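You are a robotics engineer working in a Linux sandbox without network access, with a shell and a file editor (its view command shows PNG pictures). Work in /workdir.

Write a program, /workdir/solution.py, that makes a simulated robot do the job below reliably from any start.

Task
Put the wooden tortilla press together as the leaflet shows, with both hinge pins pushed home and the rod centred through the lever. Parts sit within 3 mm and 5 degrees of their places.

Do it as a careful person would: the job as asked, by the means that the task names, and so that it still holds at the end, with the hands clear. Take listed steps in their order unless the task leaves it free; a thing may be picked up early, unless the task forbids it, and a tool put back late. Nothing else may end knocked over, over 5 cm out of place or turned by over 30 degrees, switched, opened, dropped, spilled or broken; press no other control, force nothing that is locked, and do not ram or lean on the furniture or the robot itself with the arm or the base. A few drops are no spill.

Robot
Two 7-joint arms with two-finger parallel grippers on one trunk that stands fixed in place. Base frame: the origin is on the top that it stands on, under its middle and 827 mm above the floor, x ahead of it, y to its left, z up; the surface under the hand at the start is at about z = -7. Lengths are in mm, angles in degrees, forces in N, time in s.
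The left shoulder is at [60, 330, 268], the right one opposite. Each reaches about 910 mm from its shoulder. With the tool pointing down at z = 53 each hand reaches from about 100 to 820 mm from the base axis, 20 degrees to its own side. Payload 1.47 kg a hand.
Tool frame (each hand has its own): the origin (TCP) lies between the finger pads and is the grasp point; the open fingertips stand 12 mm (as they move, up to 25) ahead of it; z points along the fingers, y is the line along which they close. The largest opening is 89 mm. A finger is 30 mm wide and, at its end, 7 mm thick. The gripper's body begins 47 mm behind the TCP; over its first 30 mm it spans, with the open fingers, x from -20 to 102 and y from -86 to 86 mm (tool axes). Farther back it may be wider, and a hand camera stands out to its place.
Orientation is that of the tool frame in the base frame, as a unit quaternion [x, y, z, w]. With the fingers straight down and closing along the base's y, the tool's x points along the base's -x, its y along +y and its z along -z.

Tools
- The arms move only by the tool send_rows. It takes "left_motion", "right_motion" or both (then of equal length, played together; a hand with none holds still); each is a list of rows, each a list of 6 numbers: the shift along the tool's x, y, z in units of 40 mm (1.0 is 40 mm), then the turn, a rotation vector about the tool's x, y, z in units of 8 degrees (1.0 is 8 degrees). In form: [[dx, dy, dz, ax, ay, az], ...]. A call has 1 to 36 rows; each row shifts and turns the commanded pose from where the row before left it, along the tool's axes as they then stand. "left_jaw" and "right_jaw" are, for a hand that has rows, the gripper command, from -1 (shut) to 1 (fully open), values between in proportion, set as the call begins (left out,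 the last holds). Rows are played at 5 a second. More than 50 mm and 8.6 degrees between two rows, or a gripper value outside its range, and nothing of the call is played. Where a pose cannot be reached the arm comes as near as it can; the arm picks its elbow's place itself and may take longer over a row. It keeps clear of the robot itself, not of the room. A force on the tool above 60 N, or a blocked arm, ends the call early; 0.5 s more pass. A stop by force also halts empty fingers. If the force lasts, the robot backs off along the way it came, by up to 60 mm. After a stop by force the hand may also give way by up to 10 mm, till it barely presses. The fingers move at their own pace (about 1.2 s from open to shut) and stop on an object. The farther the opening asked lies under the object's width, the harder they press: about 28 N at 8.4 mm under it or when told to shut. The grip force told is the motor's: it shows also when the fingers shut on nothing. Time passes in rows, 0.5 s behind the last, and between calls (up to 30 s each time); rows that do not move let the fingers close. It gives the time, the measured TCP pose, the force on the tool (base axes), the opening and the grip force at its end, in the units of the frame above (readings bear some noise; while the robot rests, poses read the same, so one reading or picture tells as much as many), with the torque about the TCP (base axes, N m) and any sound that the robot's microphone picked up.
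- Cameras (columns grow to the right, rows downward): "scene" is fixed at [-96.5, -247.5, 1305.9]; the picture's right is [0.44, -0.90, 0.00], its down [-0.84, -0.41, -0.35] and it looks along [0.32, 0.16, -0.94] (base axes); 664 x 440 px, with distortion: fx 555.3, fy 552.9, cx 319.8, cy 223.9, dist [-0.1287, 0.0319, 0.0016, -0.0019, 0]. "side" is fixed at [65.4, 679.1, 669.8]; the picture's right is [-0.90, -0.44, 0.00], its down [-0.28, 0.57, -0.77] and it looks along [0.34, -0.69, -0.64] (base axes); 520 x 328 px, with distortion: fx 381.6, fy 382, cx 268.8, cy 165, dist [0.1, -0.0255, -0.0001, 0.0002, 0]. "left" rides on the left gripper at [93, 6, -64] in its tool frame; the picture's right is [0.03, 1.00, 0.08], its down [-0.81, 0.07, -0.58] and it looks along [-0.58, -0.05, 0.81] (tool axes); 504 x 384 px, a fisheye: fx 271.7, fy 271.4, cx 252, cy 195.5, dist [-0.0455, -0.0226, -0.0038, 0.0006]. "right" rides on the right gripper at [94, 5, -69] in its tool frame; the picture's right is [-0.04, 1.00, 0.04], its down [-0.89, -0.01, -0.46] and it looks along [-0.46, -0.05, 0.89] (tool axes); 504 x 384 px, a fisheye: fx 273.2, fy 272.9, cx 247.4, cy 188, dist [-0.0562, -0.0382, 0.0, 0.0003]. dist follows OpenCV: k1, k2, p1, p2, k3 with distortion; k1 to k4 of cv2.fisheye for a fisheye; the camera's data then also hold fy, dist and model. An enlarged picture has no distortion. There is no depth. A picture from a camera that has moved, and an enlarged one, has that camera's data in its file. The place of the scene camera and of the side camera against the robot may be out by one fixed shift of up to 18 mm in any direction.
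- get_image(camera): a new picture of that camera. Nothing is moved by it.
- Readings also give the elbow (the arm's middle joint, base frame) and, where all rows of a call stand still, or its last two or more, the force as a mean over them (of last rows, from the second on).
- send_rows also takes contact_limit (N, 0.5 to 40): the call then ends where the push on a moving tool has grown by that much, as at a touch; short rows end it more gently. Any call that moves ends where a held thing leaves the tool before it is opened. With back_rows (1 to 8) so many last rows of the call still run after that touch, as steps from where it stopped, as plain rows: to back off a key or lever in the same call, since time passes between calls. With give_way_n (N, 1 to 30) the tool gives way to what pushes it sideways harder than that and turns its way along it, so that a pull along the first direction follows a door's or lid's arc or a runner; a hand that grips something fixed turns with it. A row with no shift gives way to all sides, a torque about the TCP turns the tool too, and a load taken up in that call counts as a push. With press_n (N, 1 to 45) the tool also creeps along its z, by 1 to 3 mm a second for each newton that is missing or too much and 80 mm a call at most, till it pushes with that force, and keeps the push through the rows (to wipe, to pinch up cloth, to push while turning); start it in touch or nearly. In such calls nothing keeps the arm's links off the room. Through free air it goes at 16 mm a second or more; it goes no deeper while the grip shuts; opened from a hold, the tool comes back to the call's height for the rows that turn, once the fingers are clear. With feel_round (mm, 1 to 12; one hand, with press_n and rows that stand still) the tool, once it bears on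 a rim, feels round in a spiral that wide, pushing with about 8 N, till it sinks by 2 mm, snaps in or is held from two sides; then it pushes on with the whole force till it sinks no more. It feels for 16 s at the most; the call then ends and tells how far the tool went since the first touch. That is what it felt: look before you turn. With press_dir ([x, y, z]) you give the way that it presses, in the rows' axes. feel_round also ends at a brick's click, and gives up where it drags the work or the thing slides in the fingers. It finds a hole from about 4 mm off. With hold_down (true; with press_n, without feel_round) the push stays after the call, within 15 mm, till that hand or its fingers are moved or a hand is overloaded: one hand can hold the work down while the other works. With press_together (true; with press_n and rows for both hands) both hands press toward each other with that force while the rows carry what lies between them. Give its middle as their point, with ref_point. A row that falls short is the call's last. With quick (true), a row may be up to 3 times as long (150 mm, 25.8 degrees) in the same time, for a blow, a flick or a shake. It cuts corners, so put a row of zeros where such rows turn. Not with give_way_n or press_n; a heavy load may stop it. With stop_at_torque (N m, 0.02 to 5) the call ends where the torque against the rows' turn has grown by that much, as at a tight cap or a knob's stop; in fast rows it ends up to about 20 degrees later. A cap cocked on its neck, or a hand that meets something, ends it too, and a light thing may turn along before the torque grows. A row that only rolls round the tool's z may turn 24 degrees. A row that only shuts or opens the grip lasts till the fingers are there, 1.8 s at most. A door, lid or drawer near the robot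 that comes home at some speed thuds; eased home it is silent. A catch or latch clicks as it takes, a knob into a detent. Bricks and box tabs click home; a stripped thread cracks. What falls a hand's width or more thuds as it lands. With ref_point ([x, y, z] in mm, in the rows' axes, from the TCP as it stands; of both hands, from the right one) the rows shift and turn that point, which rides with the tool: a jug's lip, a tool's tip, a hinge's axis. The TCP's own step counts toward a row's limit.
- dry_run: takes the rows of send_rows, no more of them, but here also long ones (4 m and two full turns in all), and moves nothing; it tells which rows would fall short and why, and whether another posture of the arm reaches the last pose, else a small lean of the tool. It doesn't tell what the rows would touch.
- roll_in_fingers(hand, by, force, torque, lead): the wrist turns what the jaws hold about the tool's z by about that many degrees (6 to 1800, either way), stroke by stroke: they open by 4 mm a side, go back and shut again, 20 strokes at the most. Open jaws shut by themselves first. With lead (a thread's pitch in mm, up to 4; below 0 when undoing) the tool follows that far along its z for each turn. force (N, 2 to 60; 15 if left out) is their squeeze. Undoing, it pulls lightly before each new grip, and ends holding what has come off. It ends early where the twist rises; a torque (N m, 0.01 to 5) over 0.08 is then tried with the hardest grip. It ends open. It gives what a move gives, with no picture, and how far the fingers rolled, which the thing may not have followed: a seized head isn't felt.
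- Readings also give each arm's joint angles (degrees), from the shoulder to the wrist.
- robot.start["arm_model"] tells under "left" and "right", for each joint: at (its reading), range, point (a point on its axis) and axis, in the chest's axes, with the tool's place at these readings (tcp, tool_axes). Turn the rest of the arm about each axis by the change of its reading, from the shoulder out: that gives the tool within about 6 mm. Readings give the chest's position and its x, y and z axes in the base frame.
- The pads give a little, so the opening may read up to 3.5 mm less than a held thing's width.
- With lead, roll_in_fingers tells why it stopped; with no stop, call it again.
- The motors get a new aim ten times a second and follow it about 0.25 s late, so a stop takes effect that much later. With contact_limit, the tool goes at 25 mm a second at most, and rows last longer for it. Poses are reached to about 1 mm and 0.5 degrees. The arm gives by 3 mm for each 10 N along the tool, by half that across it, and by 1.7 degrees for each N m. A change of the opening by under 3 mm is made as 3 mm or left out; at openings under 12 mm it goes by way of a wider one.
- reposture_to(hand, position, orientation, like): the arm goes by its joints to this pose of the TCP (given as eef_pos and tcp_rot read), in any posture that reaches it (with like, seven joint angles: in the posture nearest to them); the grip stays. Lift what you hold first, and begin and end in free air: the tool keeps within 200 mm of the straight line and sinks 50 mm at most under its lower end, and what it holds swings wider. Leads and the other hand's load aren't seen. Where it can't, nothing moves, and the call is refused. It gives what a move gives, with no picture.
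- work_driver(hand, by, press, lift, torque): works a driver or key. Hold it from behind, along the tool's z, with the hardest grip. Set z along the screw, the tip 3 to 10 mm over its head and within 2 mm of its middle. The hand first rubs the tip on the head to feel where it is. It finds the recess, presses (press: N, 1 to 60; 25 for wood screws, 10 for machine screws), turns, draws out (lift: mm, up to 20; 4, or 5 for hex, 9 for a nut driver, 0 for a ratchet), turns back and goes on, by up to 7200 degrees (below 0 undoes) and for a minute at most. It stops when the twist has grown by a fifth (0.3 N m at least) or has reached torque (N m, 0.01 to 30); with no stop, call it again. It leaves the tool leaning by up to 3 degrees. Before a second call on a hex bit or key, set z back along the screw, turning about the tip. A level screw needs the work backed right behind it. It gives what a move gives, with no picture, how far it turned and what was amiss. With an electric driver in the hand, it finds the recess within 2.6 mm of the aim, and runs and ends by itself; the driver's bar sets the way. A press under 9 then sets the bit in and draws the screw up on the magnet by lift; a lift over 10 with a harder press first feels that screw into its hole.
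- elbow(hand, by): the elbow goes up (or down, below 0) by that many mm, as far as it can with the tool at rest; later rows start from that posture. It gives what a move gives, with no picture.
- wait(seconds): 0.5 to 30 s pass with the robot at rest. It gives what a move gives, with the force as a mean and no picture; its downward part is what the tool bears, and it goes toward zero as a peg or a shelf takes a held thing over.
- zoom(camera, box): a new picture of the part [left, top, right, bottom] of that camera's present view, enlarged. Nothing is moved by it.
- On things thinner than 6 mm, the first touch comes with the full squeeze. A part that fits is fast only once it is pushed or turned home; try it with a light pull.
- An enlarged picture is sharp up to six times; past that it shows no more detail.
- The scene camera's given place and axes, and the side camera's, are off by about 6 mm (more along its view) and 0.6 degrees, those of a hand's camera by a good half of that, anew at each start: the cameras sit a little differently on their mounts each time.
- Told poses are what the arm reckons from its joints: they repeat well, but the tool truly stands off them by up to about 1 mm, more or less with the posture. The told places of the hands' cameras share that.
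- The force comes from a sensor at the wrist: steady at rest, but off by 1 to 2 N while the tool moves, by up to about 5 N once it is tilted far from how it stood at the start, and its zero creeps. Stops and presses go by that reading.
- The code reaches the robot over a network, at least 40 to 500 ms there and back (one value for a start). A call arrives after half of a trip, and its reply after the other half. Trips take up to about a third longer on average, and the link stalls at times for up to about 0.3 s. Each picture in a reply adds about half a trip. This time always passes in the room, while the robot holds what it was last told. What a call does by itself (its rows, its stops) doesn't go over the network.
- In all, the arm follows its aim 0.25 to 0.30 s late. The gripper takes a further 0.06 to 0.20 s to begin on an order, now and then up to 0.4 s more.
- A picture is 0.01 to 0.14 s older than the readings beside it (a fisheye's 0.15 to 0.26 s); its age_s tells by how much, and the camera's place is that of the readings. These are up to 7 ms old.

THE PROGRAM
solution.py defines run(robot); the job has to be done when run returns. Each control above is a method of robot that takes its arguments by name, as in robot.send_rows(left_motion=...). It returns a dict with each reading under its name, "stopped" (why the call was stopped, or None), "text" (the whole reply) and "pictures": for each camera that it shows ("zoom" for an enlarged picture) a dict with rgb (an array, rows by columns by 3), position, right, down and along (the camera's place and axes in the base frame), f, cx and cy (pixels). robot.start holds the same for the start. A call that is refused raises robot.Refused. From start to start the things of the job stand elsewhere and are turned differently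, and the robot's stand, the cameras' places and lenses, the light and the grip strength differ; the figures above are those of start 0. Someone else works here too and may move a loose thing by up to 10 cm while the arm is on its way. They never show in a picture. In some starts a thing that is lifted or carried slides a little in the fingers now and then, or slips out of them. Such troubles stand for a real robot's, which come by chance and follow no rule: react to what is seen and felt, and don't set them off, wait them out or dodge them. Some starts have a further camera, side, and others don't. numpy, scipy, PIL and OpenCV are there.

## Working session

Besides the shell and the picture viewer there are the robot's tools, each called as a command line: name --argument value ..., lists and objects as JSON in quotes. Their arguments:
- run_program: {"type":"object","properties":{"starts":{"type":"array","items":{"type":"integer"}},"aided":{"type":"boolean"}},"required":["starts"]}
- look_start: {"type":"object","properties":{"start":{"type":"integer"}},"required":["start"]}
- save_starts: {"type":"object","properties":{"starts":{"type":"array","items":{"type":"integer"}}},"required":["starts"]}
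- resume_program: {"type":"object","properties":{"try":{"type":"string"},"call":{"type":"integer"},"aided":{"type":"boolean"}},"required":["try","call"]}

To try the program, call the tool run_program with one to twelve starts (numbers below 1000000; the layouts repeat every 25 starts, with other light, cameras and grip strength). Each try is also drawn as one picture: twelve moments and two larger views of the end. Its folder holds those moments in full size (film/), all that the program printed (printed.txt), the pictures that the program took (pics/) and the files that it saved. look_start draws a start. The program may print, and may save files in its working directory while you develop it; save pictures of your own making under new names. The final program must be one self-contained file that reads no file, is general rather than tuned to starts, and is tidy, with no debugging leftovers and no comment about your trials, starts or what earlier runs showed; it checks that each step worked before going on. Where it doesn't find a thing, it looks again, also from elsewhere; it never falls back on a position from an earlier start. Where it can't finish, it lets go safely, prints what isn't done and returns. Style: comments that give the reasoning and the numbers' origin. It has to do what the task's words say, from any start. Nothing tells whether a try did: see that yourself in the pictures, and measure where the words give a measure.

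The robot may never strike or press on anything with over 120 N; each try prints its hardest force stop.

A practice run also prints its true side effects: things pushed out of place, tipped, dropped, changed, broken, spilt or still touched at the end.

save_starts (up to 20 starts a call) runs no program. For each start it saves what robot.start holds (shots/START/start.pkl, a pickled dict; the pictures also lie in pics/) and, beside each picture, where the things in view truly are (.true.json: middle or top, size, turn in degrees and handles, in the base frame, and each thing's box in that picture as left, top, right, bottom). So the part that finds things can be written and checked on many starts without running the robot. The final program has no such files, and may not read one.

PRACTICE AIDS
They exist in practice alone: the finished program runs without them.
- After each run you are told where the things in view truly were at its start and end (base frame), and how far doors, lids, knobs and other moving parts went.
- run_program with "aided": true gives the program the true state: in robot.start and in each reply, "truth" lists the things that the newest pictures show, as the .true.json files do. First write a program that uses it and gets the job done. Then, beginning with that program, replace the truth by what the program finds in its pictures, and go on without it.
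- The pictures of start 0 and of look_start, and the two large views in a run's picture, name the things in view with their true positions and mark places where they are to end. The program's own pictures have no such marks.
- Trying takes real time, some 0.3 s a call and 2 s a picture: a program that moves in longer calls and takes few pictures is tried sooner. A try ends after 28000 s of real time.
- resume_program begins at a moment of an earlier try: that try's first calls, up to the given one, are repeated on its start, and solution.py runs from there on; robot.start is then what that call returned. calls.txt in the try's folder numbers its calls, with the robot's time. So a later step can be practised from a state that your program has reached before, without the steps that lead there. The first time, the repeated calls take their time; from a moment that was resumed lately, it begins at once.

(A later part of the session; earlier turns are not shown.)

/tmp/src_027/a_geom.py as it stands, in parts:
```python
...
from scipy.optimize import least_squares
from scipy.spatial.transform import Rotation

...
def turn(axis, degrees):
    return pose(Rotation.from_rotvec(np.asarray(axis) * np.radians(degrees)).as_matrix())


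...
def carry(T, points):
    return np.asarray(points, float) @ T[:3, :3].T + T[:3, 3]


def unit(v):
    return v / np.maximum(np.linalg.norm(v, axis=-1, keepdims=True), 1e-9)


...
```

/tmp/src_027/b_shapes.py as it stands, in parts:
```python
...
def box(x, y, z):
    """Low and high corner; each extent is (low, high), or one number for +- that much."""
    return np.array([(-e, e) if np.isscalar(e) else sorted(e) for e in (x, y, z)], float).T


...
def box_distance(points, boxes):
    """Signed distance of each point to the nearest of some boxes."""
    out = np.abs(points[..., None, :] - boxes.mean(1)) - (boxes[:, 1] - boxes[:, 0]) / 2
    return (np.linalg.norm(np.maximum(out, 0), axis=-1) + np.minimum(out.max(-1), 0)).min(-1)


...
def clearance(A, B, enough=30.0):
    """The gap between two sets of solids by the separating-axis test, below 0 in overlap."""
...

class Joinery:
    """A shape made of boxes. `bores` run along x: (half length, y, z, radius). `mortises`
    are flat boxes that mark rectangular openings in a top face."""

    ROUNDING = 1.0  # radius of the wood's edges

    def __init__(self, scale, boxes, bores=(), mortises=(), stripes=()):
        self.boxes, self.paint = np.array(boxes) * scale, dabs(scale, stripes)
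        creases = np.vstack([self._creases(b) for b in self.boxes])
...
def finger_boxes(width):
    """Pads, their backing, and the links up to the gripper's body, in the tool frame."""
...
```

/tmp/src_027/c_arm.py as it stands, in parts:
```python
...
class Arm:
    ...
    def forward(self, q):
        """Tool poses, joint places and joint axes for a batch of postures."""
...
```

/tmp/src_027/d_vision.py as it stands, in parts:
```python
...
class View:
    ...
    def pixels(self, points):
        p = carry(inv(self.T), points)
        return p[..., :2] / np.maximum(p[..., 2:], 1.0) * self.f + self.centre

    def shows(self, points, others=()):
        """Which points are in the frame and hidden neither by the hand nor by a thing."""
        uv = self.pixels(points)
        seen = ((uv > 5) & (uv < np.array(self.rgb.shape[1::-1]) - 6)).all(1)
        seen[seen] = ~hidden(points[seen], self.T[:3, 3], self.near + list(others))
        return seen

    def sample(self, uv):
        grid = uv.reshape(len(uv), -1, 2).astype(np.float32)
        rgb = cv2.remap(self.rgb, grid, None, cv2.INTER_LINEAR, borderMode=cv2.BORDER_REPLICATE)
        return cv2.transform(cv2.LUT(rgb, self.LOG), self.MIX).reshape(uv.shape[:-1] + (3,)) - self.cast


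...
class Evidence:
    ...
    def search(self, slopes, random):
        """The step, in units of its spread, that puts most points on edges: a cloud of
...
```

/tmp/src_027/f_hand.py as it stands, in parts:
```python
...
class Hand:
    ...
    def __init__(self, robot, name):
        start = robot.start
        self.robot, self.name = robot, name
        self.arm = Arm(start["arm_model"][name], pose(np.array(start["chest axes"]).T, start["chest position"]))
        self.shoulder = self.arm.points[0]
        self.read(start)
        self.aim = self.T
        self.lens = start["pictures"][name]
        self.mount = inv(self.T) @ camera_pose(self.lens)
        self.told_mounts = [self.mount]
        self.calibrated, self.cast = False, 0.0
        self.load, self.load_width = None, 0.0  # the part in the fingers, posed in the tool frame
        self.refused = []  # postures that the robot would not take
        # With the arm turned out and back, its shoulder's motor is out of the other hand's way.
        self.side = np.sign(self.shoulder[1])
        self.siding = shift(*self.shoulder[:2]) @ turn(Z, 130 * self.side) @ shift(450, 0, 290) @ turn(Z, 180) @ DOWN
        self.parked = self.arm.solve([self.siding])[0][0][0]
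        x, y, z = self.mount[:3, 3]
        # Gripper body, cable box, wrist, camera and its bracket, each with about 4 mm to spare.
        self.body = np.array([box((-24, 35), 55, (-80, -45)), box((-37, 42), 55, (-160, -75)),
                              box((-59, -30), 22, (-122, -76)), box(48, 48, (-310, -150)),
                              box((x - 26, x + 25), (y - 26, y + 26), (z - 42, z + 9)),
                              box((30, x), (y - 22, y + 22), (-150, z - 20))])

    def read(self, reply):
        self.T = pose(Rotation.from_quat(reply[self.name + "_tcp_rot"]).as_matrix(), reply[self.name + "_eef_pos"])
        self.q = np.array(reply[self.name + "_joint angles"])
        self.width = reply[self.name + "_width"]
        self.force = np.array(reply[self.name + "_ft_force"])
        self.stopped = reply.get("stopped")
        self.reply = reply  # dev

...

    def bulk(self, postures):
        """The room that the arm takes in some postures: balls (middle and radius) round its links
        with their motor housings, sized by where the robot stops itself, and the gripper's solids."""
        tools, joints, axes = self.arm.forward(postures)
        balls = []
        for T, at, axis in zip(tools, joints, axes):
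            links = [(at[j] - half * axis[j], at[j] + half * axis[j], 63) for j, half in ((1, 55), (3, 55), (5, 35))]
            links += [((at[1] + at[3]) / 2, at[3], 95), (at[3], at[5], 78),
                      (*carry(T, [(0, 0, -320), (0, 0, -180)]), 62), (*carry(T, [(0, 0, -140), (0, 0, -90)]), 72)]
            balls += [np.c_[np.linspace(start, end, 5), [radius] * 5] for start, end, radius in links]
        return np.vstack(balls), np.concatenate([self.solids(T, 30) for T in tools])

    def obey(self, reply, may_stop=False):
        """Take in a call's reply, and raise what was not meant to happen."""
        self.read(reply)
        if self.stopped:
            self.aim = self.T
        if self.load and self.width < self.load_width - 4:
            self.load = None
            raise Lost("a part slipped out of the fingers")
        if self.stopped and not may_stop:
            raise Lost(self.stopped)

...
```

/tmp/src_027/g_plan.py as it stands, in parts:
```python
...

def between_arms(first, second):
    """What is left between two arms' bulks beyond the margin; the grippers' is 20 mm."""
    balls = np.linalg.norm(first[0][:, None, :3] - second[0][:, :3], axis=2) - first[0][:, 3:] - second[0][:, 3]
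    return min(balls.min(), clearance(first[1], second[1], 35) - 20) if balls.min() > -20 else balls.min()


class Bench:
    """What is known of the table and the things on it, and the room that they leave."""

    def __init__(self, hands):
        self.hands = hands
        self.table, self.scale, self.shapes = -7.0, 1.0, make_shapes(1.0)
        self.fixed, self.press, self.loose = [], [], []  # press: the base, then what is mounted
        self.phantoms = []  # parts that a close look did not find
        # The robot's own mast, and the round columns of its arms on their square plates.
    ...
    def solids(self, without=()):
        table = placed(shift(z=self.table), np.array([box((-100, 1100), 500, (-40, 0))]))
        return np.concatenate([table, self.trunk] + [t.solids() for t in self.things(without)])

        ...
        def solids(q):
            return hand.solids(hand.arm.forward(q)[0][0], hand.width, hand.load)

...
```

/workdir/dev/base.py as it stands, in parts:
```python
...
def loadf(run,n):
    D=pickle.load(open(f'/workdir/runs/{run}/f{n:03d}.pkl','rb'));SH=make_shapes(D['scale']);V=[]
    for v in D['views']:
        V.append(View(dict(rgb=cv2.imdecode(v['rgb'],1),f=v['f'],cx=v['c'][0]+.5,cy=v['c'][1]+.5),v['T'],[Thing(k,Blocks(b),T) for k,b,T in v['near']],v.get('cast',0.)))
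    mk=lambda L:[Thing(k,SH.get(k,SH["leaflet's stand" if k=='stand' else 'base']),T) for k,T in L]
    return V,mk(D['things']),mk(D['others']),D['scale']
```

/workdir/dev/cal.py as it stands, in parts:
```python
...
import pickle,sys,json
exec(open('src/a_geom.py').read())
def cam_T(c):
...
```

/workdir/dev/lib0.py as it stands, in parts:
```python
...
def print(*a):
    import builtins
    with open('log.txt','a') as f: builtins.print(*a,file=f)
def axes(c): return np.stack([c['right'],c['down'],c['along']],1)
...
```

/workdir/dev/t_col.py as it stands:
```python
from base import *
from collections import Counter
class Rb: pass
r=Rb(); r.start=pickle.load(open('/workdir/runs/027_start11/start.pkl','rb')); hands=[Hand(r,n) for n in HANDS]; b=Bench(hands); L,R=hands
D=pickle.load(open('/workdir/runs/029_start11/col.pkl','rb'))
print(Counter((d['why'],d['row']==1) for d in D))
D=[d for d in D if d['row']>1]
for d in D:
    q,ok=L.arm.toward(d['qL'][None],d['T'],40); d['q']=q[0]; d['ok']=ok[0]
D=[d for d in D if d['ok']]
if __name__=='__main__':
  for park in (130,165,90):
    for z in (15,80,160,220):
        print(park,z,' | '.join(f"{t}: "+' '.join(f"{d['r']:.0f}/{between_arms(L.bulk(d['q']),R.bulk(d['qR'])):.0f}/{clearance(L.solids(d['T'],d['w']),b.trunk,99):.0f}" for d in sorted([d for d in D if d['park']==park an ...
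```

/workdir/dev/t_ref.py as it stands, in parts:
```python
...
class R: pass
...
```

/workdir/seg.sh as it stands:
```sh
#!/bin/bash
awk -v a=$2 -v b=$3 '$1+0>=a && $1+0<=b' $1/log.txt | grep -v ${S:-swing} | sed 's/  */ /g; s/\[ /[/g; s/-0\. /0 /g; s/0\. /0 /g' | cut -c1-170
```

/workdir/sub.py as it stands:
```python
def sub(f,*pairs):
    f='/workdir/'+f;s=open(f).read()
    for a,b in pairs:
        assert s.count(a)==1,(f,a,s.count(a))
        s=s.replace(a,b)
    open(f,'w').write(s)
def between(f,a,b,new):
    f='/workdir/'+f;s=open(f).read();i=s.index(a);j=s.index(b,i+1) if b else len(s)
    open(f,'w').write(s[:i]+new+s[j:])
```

View /workdir/v/a.png

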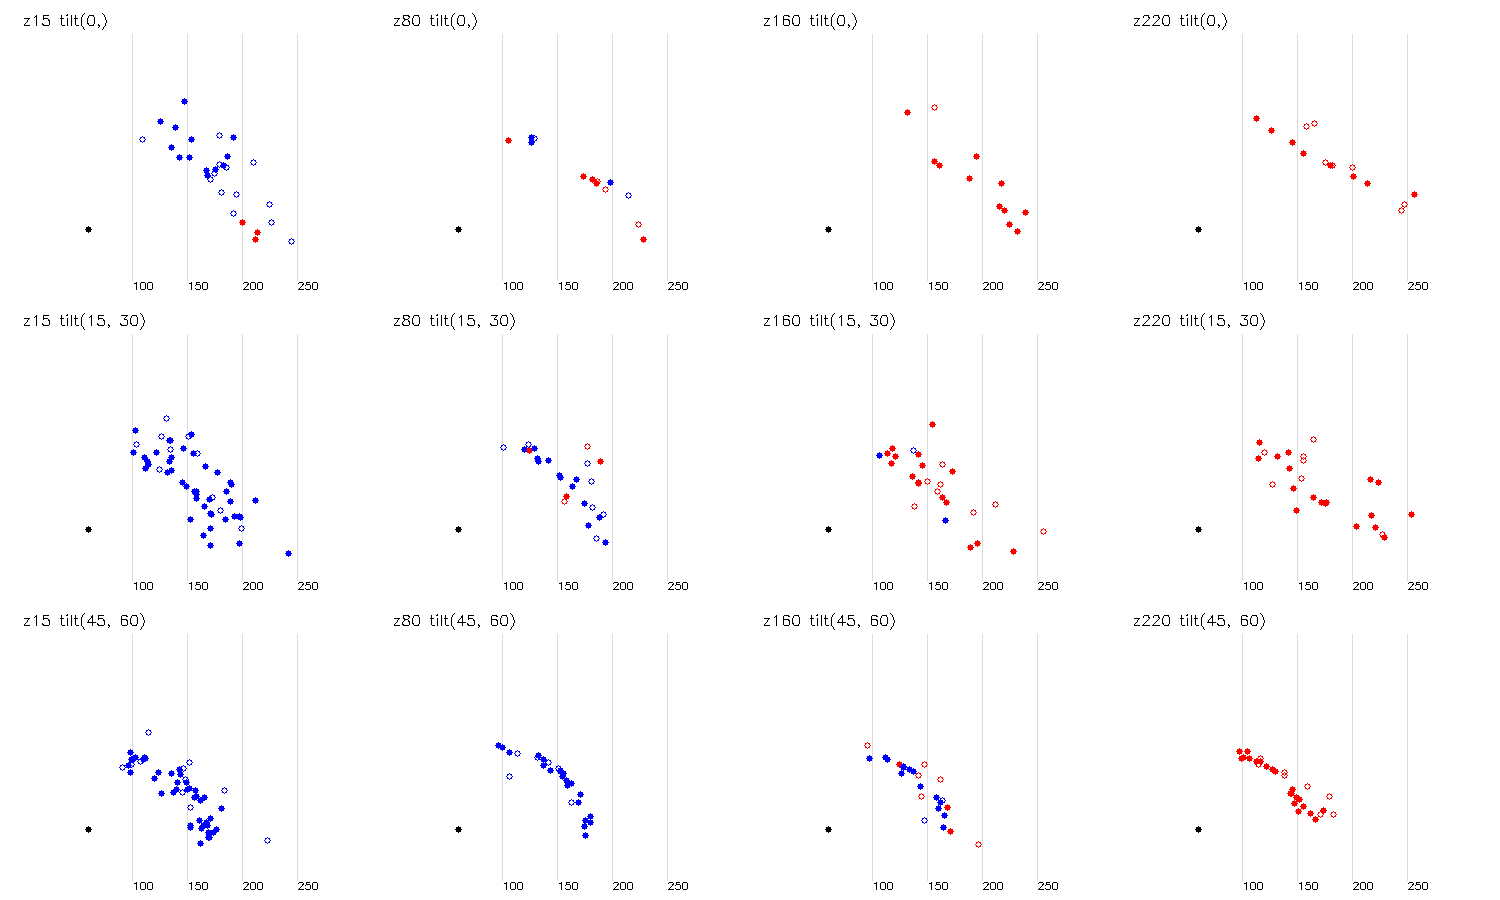

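```bash
cd /workdir/dev && cat > t_col2.py <<'E'
from t_col import *
pc=lambda a:np.percentile(a,[0,5,25,50,75,95,100]).round()
def hb(d): return np.r_[finger_boxes(d['w']),L.body]
B=[d for d in D if 'body' in d['why']]
for z in (15,80,160):
  for ts in ((0,),(15,30),(45,60)):
    r=[];wh=Counter()
    for d in B:
        if d['p'][1]!=z or d['p'][2] not in ts: continue
        P=carry(inv(d['T']),[(60,-330,h) for h in range(0,156,5)]); ds=[box_distance(P,bx[None]).min() for bx in hb(d)]; r.append(min(ds)); wh[int(np.argmin(ds))%5 if np.argmin(ds)<10 else int(np.argmin(ds))]+=1
    if r: print(z,ts,len(r),pc(r),dict(wh))
A=[d for d in D if 'other' in d['why']]
def model(p,d):
    _,J,ax=R.arm.forward(d['qR']); c,a=J[0,1],ax[0,1]
    P=np.r_[np.linspace(c-p[0]*a,c+p[1]*a,7),np.linspace(c-(0,0,110),c,5),np.linspace(c,J[0,2],6)]; rad=np.r_[[p[2]]*7,[p[3]]*5,[p[4]]*6]
    g=(box_distance(carry(inv(d['T']),P),hb(d))-rad).min()
    _,J,ax=L.arm.forward(d['q']); W=np.linspace(J[0,5]-p[6]*ax[0,5],J[0,5]+p[7]*ax[0,5],3)
    return min(g,(np.linalg.norm(W[:,None]-P,axis=2)-rad-p[5]).min())
s=least_squares(lambda p:[model(p,d) for d in A],[30,30,80,80,80,50,20,20],loss='soft_l1',f_scale=4,diff_step=.02); print(s.x.round(),pc(s.fun))
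for park in (130,165,90): print(park,pc([f for f,d in zip(s.fun,A) if d['park']==park]))
for f,d in sorted(zip(s.fun,A),key=lambda t:-t[0])[:8]: print(round(f),d['park'],d['w'],np.round(d['p']),d['r'],d['q'].round())
print(R.arm.forward(A[0]['qR'])[2][0,1], L.arm.forward(L.parked)[2][0,1], L.arm.axes[0], L.parked, R.parked)
E
python t_col2.py
```

```text
Counter({("the arm would meet the robot's body", False): 298, ('the arm would meet the other arm', False): 191, ('the arm is stretched', True): 10})
15 (0,) 32 [55. 55. 59. 66. 76. 82. 83.] {14: 6, 4: 9, 11: 4, 13: 6, 12: 7}
15 (15, 30) 77 [37. 44. 59. 67. 73. 80. 83.] {14: 21, 4: 25, 1: 1, 10: 2, 12: 14, 11: 4, 0: 10}
15 (45, 60) 84 [43. 49. 62. 68. 75. 80. 85.] {0: 65, 14: 8, 4: 8, 1: 1, 12: 1, 10: 1}
80 (0,) 8 [49. 51. 55. 57. 60. 71. 73.] {14: 4, 11: 2, 12: 1, 4: 1}
80 (15, 30) 29 [48. 52. 63. 69. 73. 81. 83.] {14: 5, 10: 3, 0: 4, 4: 14, 12: 2, 11: 1}
80 (45, 60) 41 [63. 65. 73. 79. 82. 84. 85.] {0: 35, 14: 4, 4: 1, 10: 1}
160 (0,) 1 [109. 109. 109. 109. 109. 109. 109.] {4: 1}
160 (15, 30) 3 [65. 65. 66. 68. 70. 72. 72.] {1: 2, 0: 1}
160 (45, 60) 23 [64. 64. 66. 70. 72. 75. 75.] {0: 22, 1: 1}
[-78.  78.  49.  62.  57.  63.  31.  20.] [-27. -22.  -7.   1.   5.  11.  25.]
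130 [-27. -22.  -7.   0.   4.  10.  25.]
165 [-21. -14.  -5.   1.   6.  10.  10.]
90 [-24. -22.  -7.   2.   6.  17.  19.]
25 130 30 [ 21. 220.  30.  85.  69.] 168.0 [ 70.  13.   4. 113.  21.  28. -54.]
19 90 30 [ 16. 220.  15.  79. 200.] 177.0 [73. 22. -0. 93.  9. 52. 88.]
19 90 30 [ 54. 220.   0.  88. 168.] 165.0 [ 80.  13.  -0. 102.   0.  65.  68.]
18 130 30 [  1. 220.  30.  60.  61.] 161.0 [ 68.  28.   4.  89.  29.  47. -66.]
17 90 30 [  5. 220.   0.  64. 165.] 200.0 [73. 47. -0. 50.  0. 83. 58.]
15 130 89 [ -2. 220.  15.  87. 193.] 168.0 [75. 33. -0. 77.  6. 56. 84.]
13 130 30 [ 68. 220.   0.  50. 163.] 141.0 [ 85.  12.  -0. 103.   0.  65.  67.]
12 90 30 [ 23. 220.  45.  45. 175.] 143.0 [ 66.  20.  -0. 103.  55.  53.  28.]
[ 0.86 -0.5   0.  ] [-0.77 -0.64  0.  ] [ 0.  0. -1.] [-130.02   -5.53    0.    112.83   -0.     72.69    0.  ] [-129.98   -5.54    0.    112.83   -0.     72.7     0.  ]
```

```bash
cd /workdir && cat sub.py && python - <<'E'
from sub import *
between('src/f_hand.py','    def bulk(self, postures):','    def obey(','''    def bulk(self, postures, width=30):
        """The room that the arm takes in some postures: the gripper's solids, and balls (middle and
        radius) round its column, links and motor housings, sized by where the robot stops itself."""
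        tools, at, axis = self.arm.forward(postures)
        at, axis, tcp = at.swapaxes(0, 1), axis.swapaxes(0, 1), tools[:, :3, 3]
        links = [(at[j] - less * axis[j], at[j] + more * axis[j], 63) for j, less, more in ((1, 45, 72), (3, 55, 55), (5, 35, 35))]
        links += [(at[1] * (1, 1, 0), at[1] - 125 * Z, 77), (at[1] - 100 * Z, at[1], 66), (at[1], at[2], 63),
                  ((at[1] + 2 * at[3]) / 3, at[3], 95), (at[3], at[5], 78),
                  (tcp - 320 * tools[:, :3, 2], tcp - 170 * tools[:, :3, 2], 62)]
        starts, ends, radii = zip(*links)
        balls = np.c_[np.linspace(starts, ends, 5, axis=2).reshape(-1, 3), np.repeat(radii, 5 * len(tools))]
        return balls, np.concatenate([self.solids(T, width)[:-1] for T in tools])

''')
sub('src/f_hand.py',('''        # Gripper body, cable box, wrist, camera and its bracket, each with about 4 mm to spare.
        self.body = np.array([box((-24, 35), 55, (-80, -45)), box((-37, 42), 55, (-160, -75)),
                              box((-59, -30), 22, (-122, -76)), box(48, 48, (-310, -150)),
                              box((x - 26, x + 25), (y - 26, y + 26), (z - 42, z + 9)),
                              box((30, x), (y - 22, y + 22), (-150, z - 20))])''','''        # Gripper body, cable box, camera, its bracket and wrist, each with about 4 mm to spare.
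        self.body = np.array([box((-24, 35), 55, (-80, -45)), box((-37, 42), 55, (-160, -75)),
                              box((-59, -30), 22, (-122, -76)),
                              box((x - 26, x + 25), (y - 26, y + 26), (z - 42, z + 9)),
                              box((30, x), (y - 22, y + 22), (-150, z - 20)), box(48, 48, (-310, -150))])'''),
 ('turn(Z, 130 * self.side)','turn(Z, 145 * self.side - 15)'))
between('src/g_plan.py','def between_arms','class Bench','''def between_arms(first, second):
    """What is left between two arms' bulks beyond the robot's own margin of about 20 mm, up to 15 mm."""
    (balls, solids), (other_balls, other_solids) = first, second
    return min((cdist(balls[:, :3], other_balls[:, :3]) - balls[:, 3:] - other_balls[:, 3]).min(),
               from_balls(solids, other_balls) - 4, from_balls(other_solids, balls) - 4,
               clearance(solids, other_solids, 35) - 20)


''')
sub('src/b_shapes.py',('class Joinery:','''def from_balls(solids, balls):
    """The gap between some solids and some balls (middle and radius)."""
    out = np.abs(unit(solids[:, 1:]) @ (balls[:, :3] - solids[:, :1]).swapaxes(1, 2)) \\
        - np.linalg.norm(solids[:, 1:], axis=2, keepdims=True)
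    return (np.linalg.norm(np.maximum(out, 0), axis=1) - balls[:, 3]).min()


class Joinery:'''))
sub('src/a_geom.py',('from scipy.spatial.transform','from scipy.spatial.distance import cdist\nfrom scipy.spatial.transform'))
E
cd dev; cat > t_col2.py <<'E'
from t_col import *
pc=lambda a:np.percentile(a,[0,5,25,50,75,95,100]).round()
for why in ('body','other'):
  for z in (15,80,160,220):
    A=[d for d in D if why in d['why'] and d['p'][1]==z]
    if A: print(why,z,len(A),pc([between_arms(L.bulk(d['q'],d['w']),R.bulk(d['qR'])) for d in A]))
t=time.time()
for d in D: between_arms(L.bulk(d['q'],d['w']),b.parked[L])
print((time.time()-t)/len(D), L.parked, R.parked)
E
python t_col2.py; python t_ref.py | cut -c1-150 | head -24
```

```text
def sub(f,*pairs):
    f='/workdir/'+f;s=open(f).read()
    for a,b in pairs:
        assert s.count(a)==1,(f,a,s.count(a))
        s=s.replace(a,b)
    open(f,'w').write(s)
def between(f,a,b,new):
    f='/workdir/'+f;s=open(f).read();i=s.index(a);j=s.index(b,i+1) if b else len(s)
    open(f,'w').write(s[:i]+new+s[j:])
Counter({("the arm would meet the robot's body", False): 298, ('the arm would meet the other arm', False): 191, ('the arm is stretched', True): 10})
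body 15 193 [-41. -35. -22. -14.  -5.   0.   5.]
body 80 78 [-32. -26. -16.  -8.  -1.   4.   5.]
body 160 27 [-24. -16. -13. -11.  -8.  -5.  -4.]
other 15 6 [-37. -37. -33. -30. -29. -28. -27.]
other 80 19 [-36. -31. -24. -15. -12. -10.  -8.]
other 160 69 [-41. -30. -23. -18. -12.  -5.  -1.]
other 220 97 [-37. -31. -15. -10.  -6.   2.   7.]
0.0002837064076055047 [-130.02   -5.53    0.    112.83   -0.     72.69    0.  ] [-128.38   -6.44  -30.    112.81   -3.36   72.79    2.75]
/027_start5 l ref=1 tcp [ 236 -309 191] cam [ 201 -388 259] lean 9 q [ 61 56 30 42 -18 92 -43] arms end -13 min -13 trunk end 39 min 38
/027_start5 l ref=1 tcp [ 232 -306 185] cam [ 197 -387 252] lean 9 q [ 61 56 30 43 -18 92 -43] arms end -16 min -16 trunk end 38 min 37
/027_start5 l ref=1 tcp [ 202 -257 203] cam [ 266 -327 260] lean 11 q [62 32 15 78 2 75 19] arms end 15 min 10 trunk end 9 min 9
/027_start5 l ref=1 tcp [ 230 -328 153] cam [ 200 -248 223] lean 0 q [ 49 62 60 55 -50 85 -158] arms end 2 min 2 trunk end 18 min 11
/027_start5 l ref=1 tcp [ 212 -299 225] cam [ 293 -268 294] lean 0 q [67 38 15 65 -9 78 99] arms end -0 min -0 trunk end 24 min 24
/027_start6 l ref=1 tcp [ 192 -262 185] cam [ 191 -354 253] lean 1 q [ 66 30 15 84 -8 68 -12] arms end -19 min -24 trunk end 5 min 4
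/027_start6 l ref=1 tcp [ 197 -264 189] cam [ 196 -356 259] lean 0 q [ 77 29 0 84 0 67 -17] arms end -13 min -13 trunk end 10 min 10
/027_start6 l ref=1 tcp [ 189 -262 188] cam [ 189 -354 256] lean 1 q [ 55 32 30 84 -16 69 -7] arms end -21 min -21 trunk end 2 min 2
/027_start7 l ref=1 tcp [ 190 -290 152] cam [ 183 -356 240] lean 15 q [ 64 27 15 99 -3 41 -17] arms end -26 min -26 trunk end 2 min 2
/027_start7 l ref=1 tcp [ 190 -291 155] cam [ 184 -356 243] lean 15 q [ 77 26 0 99 7 41 -23] arms end -26 min -26 trunk end 2 min 2
/027_start7 l ref=1 tcp [ 193 -289 156] cam [ 186 -354 244] lean 15 q [ 51 29 30 99 -14 42 -10] arms end -23 min -23 trunk end 5 min 5
/027_start9 l ref=1 tcp [507 540 222] cam [524 624 294] lean 2 q [-29 5 5 112 -3 63 56] arms end 15 min 15 trunk end 80 min 80

/026_start0 l ref=0 tcp [ 205 -269 149] cam [ 194 -362 213] lean 1 q [ 65 34 15 84 -9 64 -12] arms end -13 min -13 trunk end 17 min 17
/026_start0 l ref=0 tcp [ 210 -272 152] cam [ 198 -364 217] lean 0 q [ 76 33 0 84 0 63 -18] arms end -11 min -11 trunk end 16 min 16
/027_start7 l ref=0 tcp [ 182 -247 155] cam [ 176 -312 243] lean 15 q [ 77 18 0 111 7 37 -23] arms end -10 min -10 trunk end 20 min 20
/027_start7 l ref=0 tcp [ 182 -247 155] cam [ 176 -312 243] lean 15 q [ 77 18 0 111 7 37 -23] arms end -10 min -10 trunk end 20 min 20
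/027_start7 l ref=0 tcp [ 182 -247 155] cam [ 176 -312 243] lean 15 q [ 77 18 0 111 7 37 -23] arms end -10 min -10 trunk end 20 min 20
/026_start0 l ref=0 tcp [ 210 -272 152] cam [ 199 -364 217] lean 0 q [ 76 33 0 84 -0 63 -17] arms end -9 min -9 trunk end 15 min 15
/027_start6 l ref=0 tcp [ 197 -257 184] cam [ 198 -329 273] lean 14 q [ 62 19 15 105 0 43 -18] arms end -7 min -7 trunk end 15 min 15
/027_start5 l ref=0 tcp [ 199 -316 165] cam [ 293 -281 210] lean 15 q [73 41 0 70 16 69 85] arms end -4 min -4 trunk end 30 min 30
/027_start5 l ref=0 tcp [ 199 -316 165] cam [ 293 -281 210] lean 15 q [73 41 0 70 16 69 85] arms end -4 min -4 trunk end 30 min 30
/027_start5 l ref=0 tcp [ 199 -316 165] cam [ 293 -281 210] lean 15 q [73 41 0 70 16 69 85] arms end -4 min -4 trunk end 30 min 30
/027_start5 l ref=0 tcp [ 199 -316 165] cam [ 293 -281 210] lean 15 q [73 41 0 70 16 69 85] arms end -4 min -4 trunk end 30 min 30
```

```bash
cd /workdir && S='-E swing|pic' ./seg.sh runs/027_start25 1545 1590 | tail -14; S='-E swing|pic|cand' ./seg.sh runs/027_start25 1820 2080 | grep -v -E "jaws|glide"; echo; S='-E swing|pic' ./seg.sh runs/027_start7 1665 1712 | tail -14
```

```text
1545 refit press 1 0.5 [0.1 -0.02 -0.01 0 0 -0.04]
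1548 glide r [0 -0.1 4. 0 0 0 ] err [-0.77 -0.12 0.17 -0.02 0.17 -0.14] F [0.3 0.1 -1.7] w 22.8 None 794.6
1556 glide r [0 0 10 0 0 0.] err [-0.59 -0.43 0.47 -0.02 0.17 -0.14] F [0.2 0.2 -1.1] w 22.8 None 798.8
1565 glide r [0.1 0 23.7 0 0 0 ] err [-1. -0.41 -1.73 -0.02 0.17 -0.14] F [0 -0.1 -0.1] w 22.8 and): the force on the tool changed by as mu 802.8
1569 jaws 32.8 32.8 0.0 [0.4 0.2 -0.6] 803.9
1570 glide r [-0.2 0 -35. 0 0 0 ] err [-0.61 -0.84 0.1 -0.02 0.17 -0.14] F [0.5 0.5 -0.6] w 32.8 None 805.0
1572 glide r [-0.1 0 -13.5 0 0 0 ] err [-1.19 -0.41 -0.65 -0.02 0.17 -0.14] F [0.3 0.2 -0.7] w 32.8 None 806.0
1574 jaws 89.0 88.3 0.1 [0.3 0.2 -0.9] 808.0
1584 refit press 2 0.65 [-0.21 -0.93 -0.03 0 0 0.26]
1584 base alone 0.97 [-0.07 -0.69 0.15 0 0 0.09]
1585 level 0.87 [0.72 0.9 0 0 0 -0.1 ] free 0.88 [0.73 1.15 -0.07 -0.16 0.02 -0.11]
1585 refit lever 2 0.87 0.08 [0.04 -1.66 0.38 0.17 -0.02 0.1 ]
1585 TROUBLE Lost('the lever is not where it was')
1589 jaws 89.0 88.3 0.1 [0.2 0.9 -0.8] 816.9
1826 SURVEY ERR lever [339.35 3.16 94.78] 6.4 [[342.0, 3.0, 89.0]]
1826 SURVEY 2 missing []
1826 MOVE lever left 1.11 [340.71 3.85 112.11] -> [339.43 4.14 88.94] True lean 5 0 [0 0 17.4] [0 -1. -0.] 38.7608
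1867 refit press 2 0.73 [0.06 1.39 0.51 0 0 0.08]
1868 base alone 0.82 [-0.11 -0.02 0.14 0 0 0.04]
1882 refit lever 2 0.59 0.8 [0.11 0.66 -2.77 0.47 -90.1 -0.07]
1882 TROUBLE Trouble('the lever lies otherwise than thought')
1897 MOVE lever left 12.21 [378.7 1.98 103.52] -> [345.73 54.58 89.59] False lean 5 90 [-14.29 38. 0 ] [0 1. -0.] 37.7712
1924 refit lever 2 0.51 0.1 [-0.26 0.58 -0.18 0.79 90.07 0.73]
1924 TROUBLE Trouble('the lever lies otherwise than thought')
1928 MOVE lever left 1.44 [322.74 4.87 110.86] -> [340.81 4.28 89.59] True lean 5 0 [0 -19. 17.4] [0 1. -0.] 38.7608
1940 refit press 2 0.81 [0.37 -0.07 -0.57 0 0 0.14]
1940 base alone 0.9 [0.41 0.2 0.05 0 0 -0.14]
1956 refit lever 2 0.77 0.68 [0.42 -0.06 -0.14 0.01 -0.01 0.08]
1965 refit lever 3 0.77 0.72 [-0.19 -1.12 -0.29 0 0 0 ]
1984 in hand lever 1.04 1.0 [0.28 0.03 5.06 0.04 4.05 0.06]
1984 glance 9
1992 in hand lever 0.94 1.001 [0.02 -0.02 0 0 0 -0.01]
1992 glance 39
1994 refit press 1 0.75 [-0.22 -0.34 -0.07 0 0 -0.11]
2032 refit press 2 0.7 [0.26 0.42 0.68 0 0 -0.2 ]
2032 base alone 0.93 [0.23 0.13 -0.14 0 0 0.17]
2033 level 0.78 [-0.27 -0.68 0 0 0 0.02] free 0.79 [-0.26 0.12 -0.36 0.01 0 0.01]
2033 refit lever 2 0.78 0.22 [-0.05 1.12 0.94 -0.27 -0.07 0.02]
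2033 SEEN lever [0.73 0 0.02]
2045 MOVE rod left 3.21 [209. -264.11 35.49] -> [230.13 -37.31 89.75] True lean 0 15 [-5. 0 17.95] [1. 0 -0.] 23.916800000000002
2062 refit press 2 0.76 [-0.29 -0.05 -0.6 0 0 0.17]
2062 base alone 0.87 [-0.47 0.21 0.11 0 0 0.01]
2079 refit rod 2 0.84 1.0 [-1.15 2.37 -0.21 0 -0.01 0.82]

1678 glance 45
1680 refit press 1 0.79 [-0.25 0.23 -0.04 0 0 0.02]
1682 glide r [-0.2 0.3 4.1 0 0 0 ] err [0.43 0.02 0.5 0.22 0.03 -0.03] F [-0.4 0.3 0.7] w 22.9 None 759.4
1688 glide r [0 0 10 0 0 -0.] err [0.04 0.05 -0.3 0.22 0.03 -0.03] F [-0.3 0.2 0.6] w 22.9 None 763.5
1694 glide r [-0.1 0 23.8 0 0 0 ] err [-0.16 0.07 -1.13 0.1 -0.19 -0.03] F [-0.7 0.1 4. ] w 22.9 None 767.2
1697 jaws 32.9 33.3 0.0 [-0.1 0.1 1.6] 768.4
1698 glide r [0.1 0 -35. 0 0 0 ] err [0.3 -0.38 0.57 -0.02 -0.19 -0.03] F [-0.7 0.2 1.3] w 33.3 None 769.5
1699 glide r [0 0 -13.2 0 0 0 ] err [0.04 0.14 0.46 0.1 -0.19 -0.03] F [-0.2 0.3 1.5] w 33.3 None 770.5
1701 jaws 89.0 88.9 0.1 [-0.3 0.3 1.2] 772.2
1710 refit press 2 0.73 [0.74 0.45 0.5 0 0 -0.02]
1710 base alone 0.93 [-0.49 -0.49 -0.93 0 0 0.12]
1711 level 0.8 [-0.39 -0.43 0 0 0 -0.08] free 0.81 [-0.34 -0.62 0.01 0.2 -0.1 -0.13]
1711 refit lever 2 0.8 0.09 [-0.09 -0.69 0.45 -0.19 0.1 -0.01]
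1711 TROUBLE Lost('the lever is not where it was')
```

```bash
cd /workdir && cat src/d_vision.py; grep -A1 "refit lever 2 0.87 0.08" runs/027_start25/log.txt | tail -1
```

```text
# ---------------------------------------------------------------------------
# Fitting shapes to the edges in pictures
# ---------------------------------------------------------------------------

def camera_pose(picture):
    axes = np.stack([picture["right"], picture["down"], picture["along"]], 1)
    return pose(Rotation.from_matrix(axes).as_matrix(), picture["position"])


class View:
    """An enlarged (so undistorted) picture from a hand's camera."""

    # Brightness and two colour differences of the logarithm: shade drops out of the last
    # two, and they count double because the wood's grain is mostly in the first.
    MIX = np.array([[0.3, 0.5, 0.2], [2.0, -2.0, 0.0], [0.0, 1.2, -1.2]], np.float32)
    LOG = np.log(np.arange(256, dtype=np.float32) + 15)  # the 15 damps the noise in the dark

    def __init__(self, picture, T, near=(), cast=0.0):
        self.T, self.near, self.f = T, list(near), picture["f"]  # near: the gripper and its load
        self.centre = np.array([picture["cx"], picture["cy"]]) - 0.5  # told from the pixel's corner
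        self.rgb, self.cast = np.ascontiguousarray(picture["rgb"], np.uint8), np.float32(cast)

    def pixels(self, points):
        p = carry(inv(self.T), points)
        return p[..., :2] / np.maximum(p[..., 2:], 1.0) * self.f + self.centre

    def shows(self, points, others=()):
        """Which points are in the frame and hidden neither by the hand nor by a thing."""
        uv = self.pixels(points)
        seen = ((uv > 5) & (uv < np.array(self.rgb.shape[1::-1]) - 6)).all(1)
        seen[seen] = ~hidden(points[seen], self.T[:3, 3], self.near + list(others))
        return seen

    def sample(self, uv):
        grid = uv.reshape(len(uv), -1, 2).astype(np.float32)
        rgb = cv2.remap(self.rgb, grid, None, cv2.INTER_LINEAR, borderMode=cv2.BORDER_REPLICATE)
        return cv2.transform(cv2.LUT(rgb, self.LOG), self.MIX).reshape(uv.shape[:-1] + (3,)) - self.cast


def paints(colours):
    """How red and how grey (steel, paper) colours are, 0 to 1. The first colour difference exceeds
    the second by at most 0.9 in wood and at least 1.1 in the red paint; no wood is colourless."""
    red = np.clip(0.5 + (colours[..., 1] - colours[..., 2] - 1.0) / 0.4, 0, 1)
    grey = np.clip(1.5 - (np.abs(colours[..., 1]) / 2 + np.abs(colours[..., 2])) / 0.25, 0, 1)
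    return np.stack([red, grey], -1)


class Evidence:
    """For points on a shape's outline, how sharp an edge the pictures show at each
    distance across it."""

    def __init__(self, shape, T, views, reach, others=(), most=260):
        self.bin = min(0.1, reach / 30)
        self.across = np.arange(-round(reach / self.bin), round(reach / self.bin) + 1) * self.bin
        parts = [self._look(shape, T, view, reach, others, most) for view in views]
        parts = [p for p in parts if p] or [(np.empty((0, 3)),) * 2 + (np.empty(0), np.empty((0, len(self.across))))]
        self.points, self.normals, self.pixel, self.edges = (np.concatenate(p) for p in zip(*parts))

    def _look(self, shape, T, view, reach, others, most):
        eye = carry(inv(T), view.T[:3, 3])
        lines = shape.outline(eye)
        lines = lines[view.shows(carry(T, lines[:, :3]), others)]
        normals = np.cross(unit(lines[:, :3] - eye), lines[:, 3:])
        keep = np.flatnonzero(np.linalg.norm(normals, axis=1) > 0.25)  # not seen end on
        if len(keep) < 6:
            return None
        keep = keep[np.linspace(0, len(keep) - 1, min(most, len(keep))).astype(int)]
        points, normals = lines[keep, :3], unit(normals[keep])
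        uv = view.pixels(carry(T, points))
        along = unit(view.pixels(carry(T, points + 0.1 * lines[keep, 3:])) - uv)
        across = along[:, ::-1] * [1, -1]
        per_mm = ((view.pixels(carry(T, points + 0.1 * normals)) - uv) * across).sum(1) / 0.1
        across, pixel = across * np.sign(per_mm)[:, None], 1 / np.abs(per_mm)
        span = int(reach / pixel.min()) + 7
        grid = uv[:, None, None] + np.arange(-span, span + 1)[:, None, None] * across[:, None, None] \
            + np.arange(-3, 4, 1.5)[:, None] * along[:, None, None]
        profile = view.sample(grid).mean(2)
        # Grain and shadows are soft: what is as steep at three times the blur is no edge.
        fine, soft = (np.linalg.norm(gaussian_filter1d(profile, blur, axis=1, order=1, mode="nearest"), axis=2)
                      for blur in (0.9, 2.7))
        before, here, after = fine[:, :-2], fine[:, 1:-1], fine[:, 2:]
        i, k = np.nonzero((here >= before) & (here > after))
        bend = np.minimum(before[i, k] - 2 * here[i, k] + after[i, k], -1e-9)
        place = (k + 1 - span + 0.5 * (before[i, k] - after[i, k]) / bend) * pixel[i]
        sharp = np.maximum(here[i, k] - soft[i, k + 1], 0) ** 2
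        column = np.round((place - self.across[0]) / self.bin).astype(int)
        inside = (column >= 0) & (column < len(self.across))
        edges = np.zeros((len(points), len(self.across)), np.float32)
        edges[i[inside], column[inside]] = (sharp / (sharp + 0.02 ** 2))[inside]  # half at a 10 % step
        return points, normals, pixel, edges

    def slopes(self, about):
        """How far each point moves across its edge per mm, per degree and per % of size."""
        arm = self.points - about
        return np.c_[self.normals, np.radians(np.cross(arm, self.normals)), (arm * self.normals).sum(1) / 100]

    def near(self, tolerance):
        return maximum_filter1d(self.edges, 2 * round(tolerance / self.bin) + 1, axis=1)

    def score(self, tolerance):
        """The share of the outline that lies on edges, less the share that would by chance; and
        the same for its worse half by corners, which is low where only a side or two happen to fit."""
        if len(self.points) < 15:
            return 0.0, 0.0
        near = self.near(tolerance)
        chance = near[:, np.abs(self.across) > 2 * tolerance].mean()
        on_edge = (near[:, len(self.across) // 2] - chance) / (1 - chance)
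        corner = (self.points > self.points.mean(0)) @ (1, 2, 4)
        by_corner = np.bincount(corner, on_edge)[corner] / np.bincount(corner)[corner]
        return float(on_edge.mean()), float(np.sort(by_corner)[:len(corner) // 2].mean())

    def search(self, slopes, random):
        """The step, in units of its spread, that puts most points on edges: a cloud of
        guesses that is drawn together round its best."""
        some = np.linspace(0, len(slopes) - 1, min(450, len(slopes))).astype(int)
        moves = (slopes[some] / self.bin).astype(np.float32)
        size = np.sqrt((slopes ** 2).sum(1).mean())
        guesses = random.normal(size=(4000, slopes.shape[1]))
        guesses[0] = 0
        for scatter in (0.4, 0.25, 0.15, 0.08, 0.04):
            tolerance = max(0.6 * scatter * size, 0.7 * np.median(self.pixel))
            table = gaussian_filter1d(self.near(tolerance)[some], tolerance / self.bin / 2, axis=1)
            table[:, [0, -1]] = table.mean(1, keepdims=True)
            columns = guesses.astype(np.float32) @ moves.T + len(self.across) / 2
            columns = np.clip(columns, 0, len(self.across) - 1).astype(np.int32)
            merit = table[np.arange(len(some)), columns].mean(1) - 0.002 * (guesses ** 2).sum(1)
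            best = guesses[np.argsort(-merit)[:40]]
            guesses = np.repeat(best, 30, 0)
            guesses += scatter * random.normal(size=guesses.shape) * random.random((len(guesses), 1))
        return best[0]

    def settle(self, slopes, step, home, window):
        """Robust least squares from `step` onto the nearest edges, held lightly at `home`."""
        rows = np.arange(len(slopes))
        for narrow in (1.0, 0.7, 0.5, 0.4):
            width = np.maximum(window * narrow, self.pixel)
            off = self.across - (slopes @ step)[:, None]
            column = (self.edges * np.exp(-0.5 * (off / width[:, None]) ** 2)).argmax(1)
            found, sharp = self.across[column], self.edges[rows, column]
            for _ in range(3):
                # Neighbouring points err alike, so each counts as if good to 0.5 mm + 2 pixels.
                weight = sharp / (1 + ((found - slopes @ step) / width) ** 2) ** 2 / (0.5 + 2 * self.pixel) ** 2
                step = np.linalg.solve((slopes.T * weight) @ slopes + np.eye(len(step)),
                                       (slopes.T * weight) @ found + home)
        return step


def freedom(T, frame, shifts, turns, size=0.0):
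    """Spreads (mm along and degrees about the axes of `frame`, % of size) as the columns
    of the steps that a shape at pose T may take."""
    axes = T[:3, :3].T @ frame[:3, :3]
    steps = np.zeros((7, 7))
    steps[:3, :3], steps[3:6, 3:6], steps[6, 6] = axes * shifts, axes * turns, size
    return steps


Fit = namedtuple("Fit", "T score worse_half paint size")
FOUND = 0.4  # from near by, a shape that is there scores 0.5 to 0.9, one that is not under 0.35
PAINTED = 0.1  # the least vote on its paint, which runs from -1 to 1


def painted(shape, T):
    """The points at which a shape at a pose shows paint, and which. Steel on end mirrors the table instead."""
    shown = shape.paint[(shape.paint[:, 3] == RED) | (abs(T[2, 0]) < 0.6)]
    return carry(T, shown[:, :3]), shown[:, 3].astype(int)


def paint_votes(points, paint, views, others):
    """For each point the views' votes on whether it shows its paint (1) or not (-1), and how many were cast."""
    votes, voters = np.zeros(len(points)), 0
    for view in views if len(points) else ():
        seen = view.shows(points, others)
        votes += seen * (2 * paints(view.sample(view.pixels(points)))[np.arange(len(points)), paint] - 1)
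        voters += seen.sum()
    return votes, voters


def fit(shape, T, views, spread, others=(), about=(0, 0, 0), tolerance=0.6, search=True, most=260):
    """Move a shape from pose T, within `spread` about its point `about`, onto the edges in
    the views. Gives its pose, its scores (0 chance, 1 all edges there) and a size factor."""
    random = np.random.default_rng(0)
    gone, about, size = np.zeros(spread.shape[1]), np.array(about, float), 1.0
    for rough in ([True] if search else []) + [False]:
        reach = 5 * tolerance + (3 * np.abs(spread[:3]).max() + 1.5 * np.abs(spread[3:6]).max()) * rough
        seen = Evidence(shape, T, views, reach, others, most)
        if len(seen.points) < 15:
            return Fit(T, 0.0, 0.0, 0.0, 1.0)
        slopes = seen.slopes(about) @ spread
        step = seen.search(slopes, random) if rough else np.r_[np.zeros(len(gone) - 1), gone[-1]]
        step = seen.settle(slopes, step, -np.r_[gone[:-1], 0], 1.6 * tolerance)
        move = spread @ step
        T, size = T @ pose(at=about) @ nudge(move) @ pose(at=-about), 1 + move[6] / 100
        gone = np.r_[gone[:-1] + step[:-1], step[-1]]
    votes, voters = paint_votes(*painted(shape, T), views, others)
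    score, worse_half = Evidence(shape, T, views, 6 * tolerance, others, most).score(tolerance)
    paint = votes.sum() / max(voters, 1)
    score += 0.15 * paint  # shiny steel has soft edges
    return Fit(T, score, worse_half, paint if len(votes) else 1.0, size)


def fit_firmly(shape, T, views, tight, loose, *args, **options):
    """A fit within a tight spread, unless a loose one is clearly better: given room that it
    doesn't need, a shape may settle on the wrong one of two close edges."""
    first = fit(shape, T, views, tight, *args, **options)
    second = fit(shape, T, views, loose, *args, **options)
    return second if second.score > first.score + 0.07 else first


def lengthwise(shape, T, views, others):
    """A round part's sides fit wherever it is along its axis, so slide its first stripe onto its paint."""
    start, end, paint = shape.paint[0, 0] - 1, shape.paint[11, 0] + 1, int(shape.paint[0, 3])
    slides = np.arange(-50, 50, 0.25)
    votes, _ = paint_votes(carry(T, np.outer(np.arange(start - 50, end + 51, 0.25), X)), paint, views, others)
    merit = np.convolve(votes, np.ones(round((end - start) / 0.25)), "valid")[:len(slides)]
    return T @ shift(slides[np.argmax(gaussian_filter1d(merit, 4) - 0.05 * np.abs(slides))])
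1585    pic 72
```

```bash
cd /workdir && cat > dev/t_red.py <<'E'
from base import *
import re
for d in sorted(glob.glob('/workdir/runs/027_*')):
    L=open(d+'/log.txt').read().split('\n'); out={}
    for i,l in enumerate(L):
        m=re.search(r'refit (lever|pin|plate|short post) 2 ([\d.]+) ([-\d.]+)',l)
        if not m or float(m[2])<.55: continue
        n=int(L[i+1].split()[-1]); V,th,ot,s=loadf(os.path.basename(d),n); t=th[0]
        if m[1] in('lever','pin'): P=carry(t.T,t.shape.paint[:12,:3])
        elif m[1]=='plate': P=carry(t.T,[(x,y,1) for x in range(-60,61,15) for y in (-90,-70,20,40)])
        else: P=carry(t.T,[(x,y,23) for x in (-8,-4,0,4,8) for y in (-12,-6,0,6,12)])
        c=np.vstack([v.sample(v.pixels(P))[v.shows(P,ot)] for v in V])
        if len(c): out.setdefault(m[1],[]).append(np.percentile(c[:,1]-c[:,2],50 if m[1] in('lever','pin') else 95))
    print(d[-7:],' | '.join(f'{k[:5]} '+' '.join(f'{x:.2f}' for x in sorted(v)[:4 if k in ("lever","pin") else None][-4:]) for k,v in sorted(out.items())))
E
cd dev; python t_red.py; cp ../runs/027_start25/f072_refit.jpg ../v/a.jpg
```

```text
_start1 pin 2.33 2.49 2.66 2.70 | plate 0.44 0.45 | short 0.45 0.45 0.57 0.59
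start11 pin 1.79 1.82 1.84 1.88 | plate 0.11 0.14 | short 0.45 0.46 0.48 0.50
_start2 lever 1.45 1.99 | pin 1.30 1.34 1.40 1.42 | plate 0.19 0.20 0.21 0.24 | short 0.35 0.35 0.38 0.39
start25 lever 1.05 1.23 1.37 1.41 | pin 1.90 2.03 2.05 2.10 | plate 0.42 0.42 | short 0.55 0.76 0.78 0.81
start28 plate 0.26 | short 0.52 0.53 0.55 0.56
start29 pin 2.04 2.20 2.25 2.29 | plate 0.42 0.42 0.46 0.46 | short 0.47 0.48 0.49 0.52
start35 lever 2.10 2.34 | pin 2.16 2.22 2.42 2.51 | plate 0.23 0.27 | short 0.23 0.25 0.27 0.27
_start5 pin 2.30 2.30 2.45 2.49 | plate 0.40 0.54 | short 0.40 0.42 0.45 0.45
_start6 lever 1.49 1.59 | pin 1.19 1.39 1.51 1.54 | plate 0.30 0.36 | short 0.23 0.24 0.24 0.25
_start7 lever 1.63 2.00 2.18 2.19 | pin 1.33 1.33 1.40 1.41 | plate 0.19 0.21 | short 0.51 0.52 0.54 0.55
_start8 lever 2.07 2.29 | pin 1.93 2.01 2.11 2.16 | plate 0.18 0.20 0.22 | short 0.57 0.57 0.58 0.59
_start9 lever 2.50 2.78 | pin 1.68 1.74 1.74 1.87 | plate 0.18 0.21 | short 0.86 0.87 0.87 0.93
```

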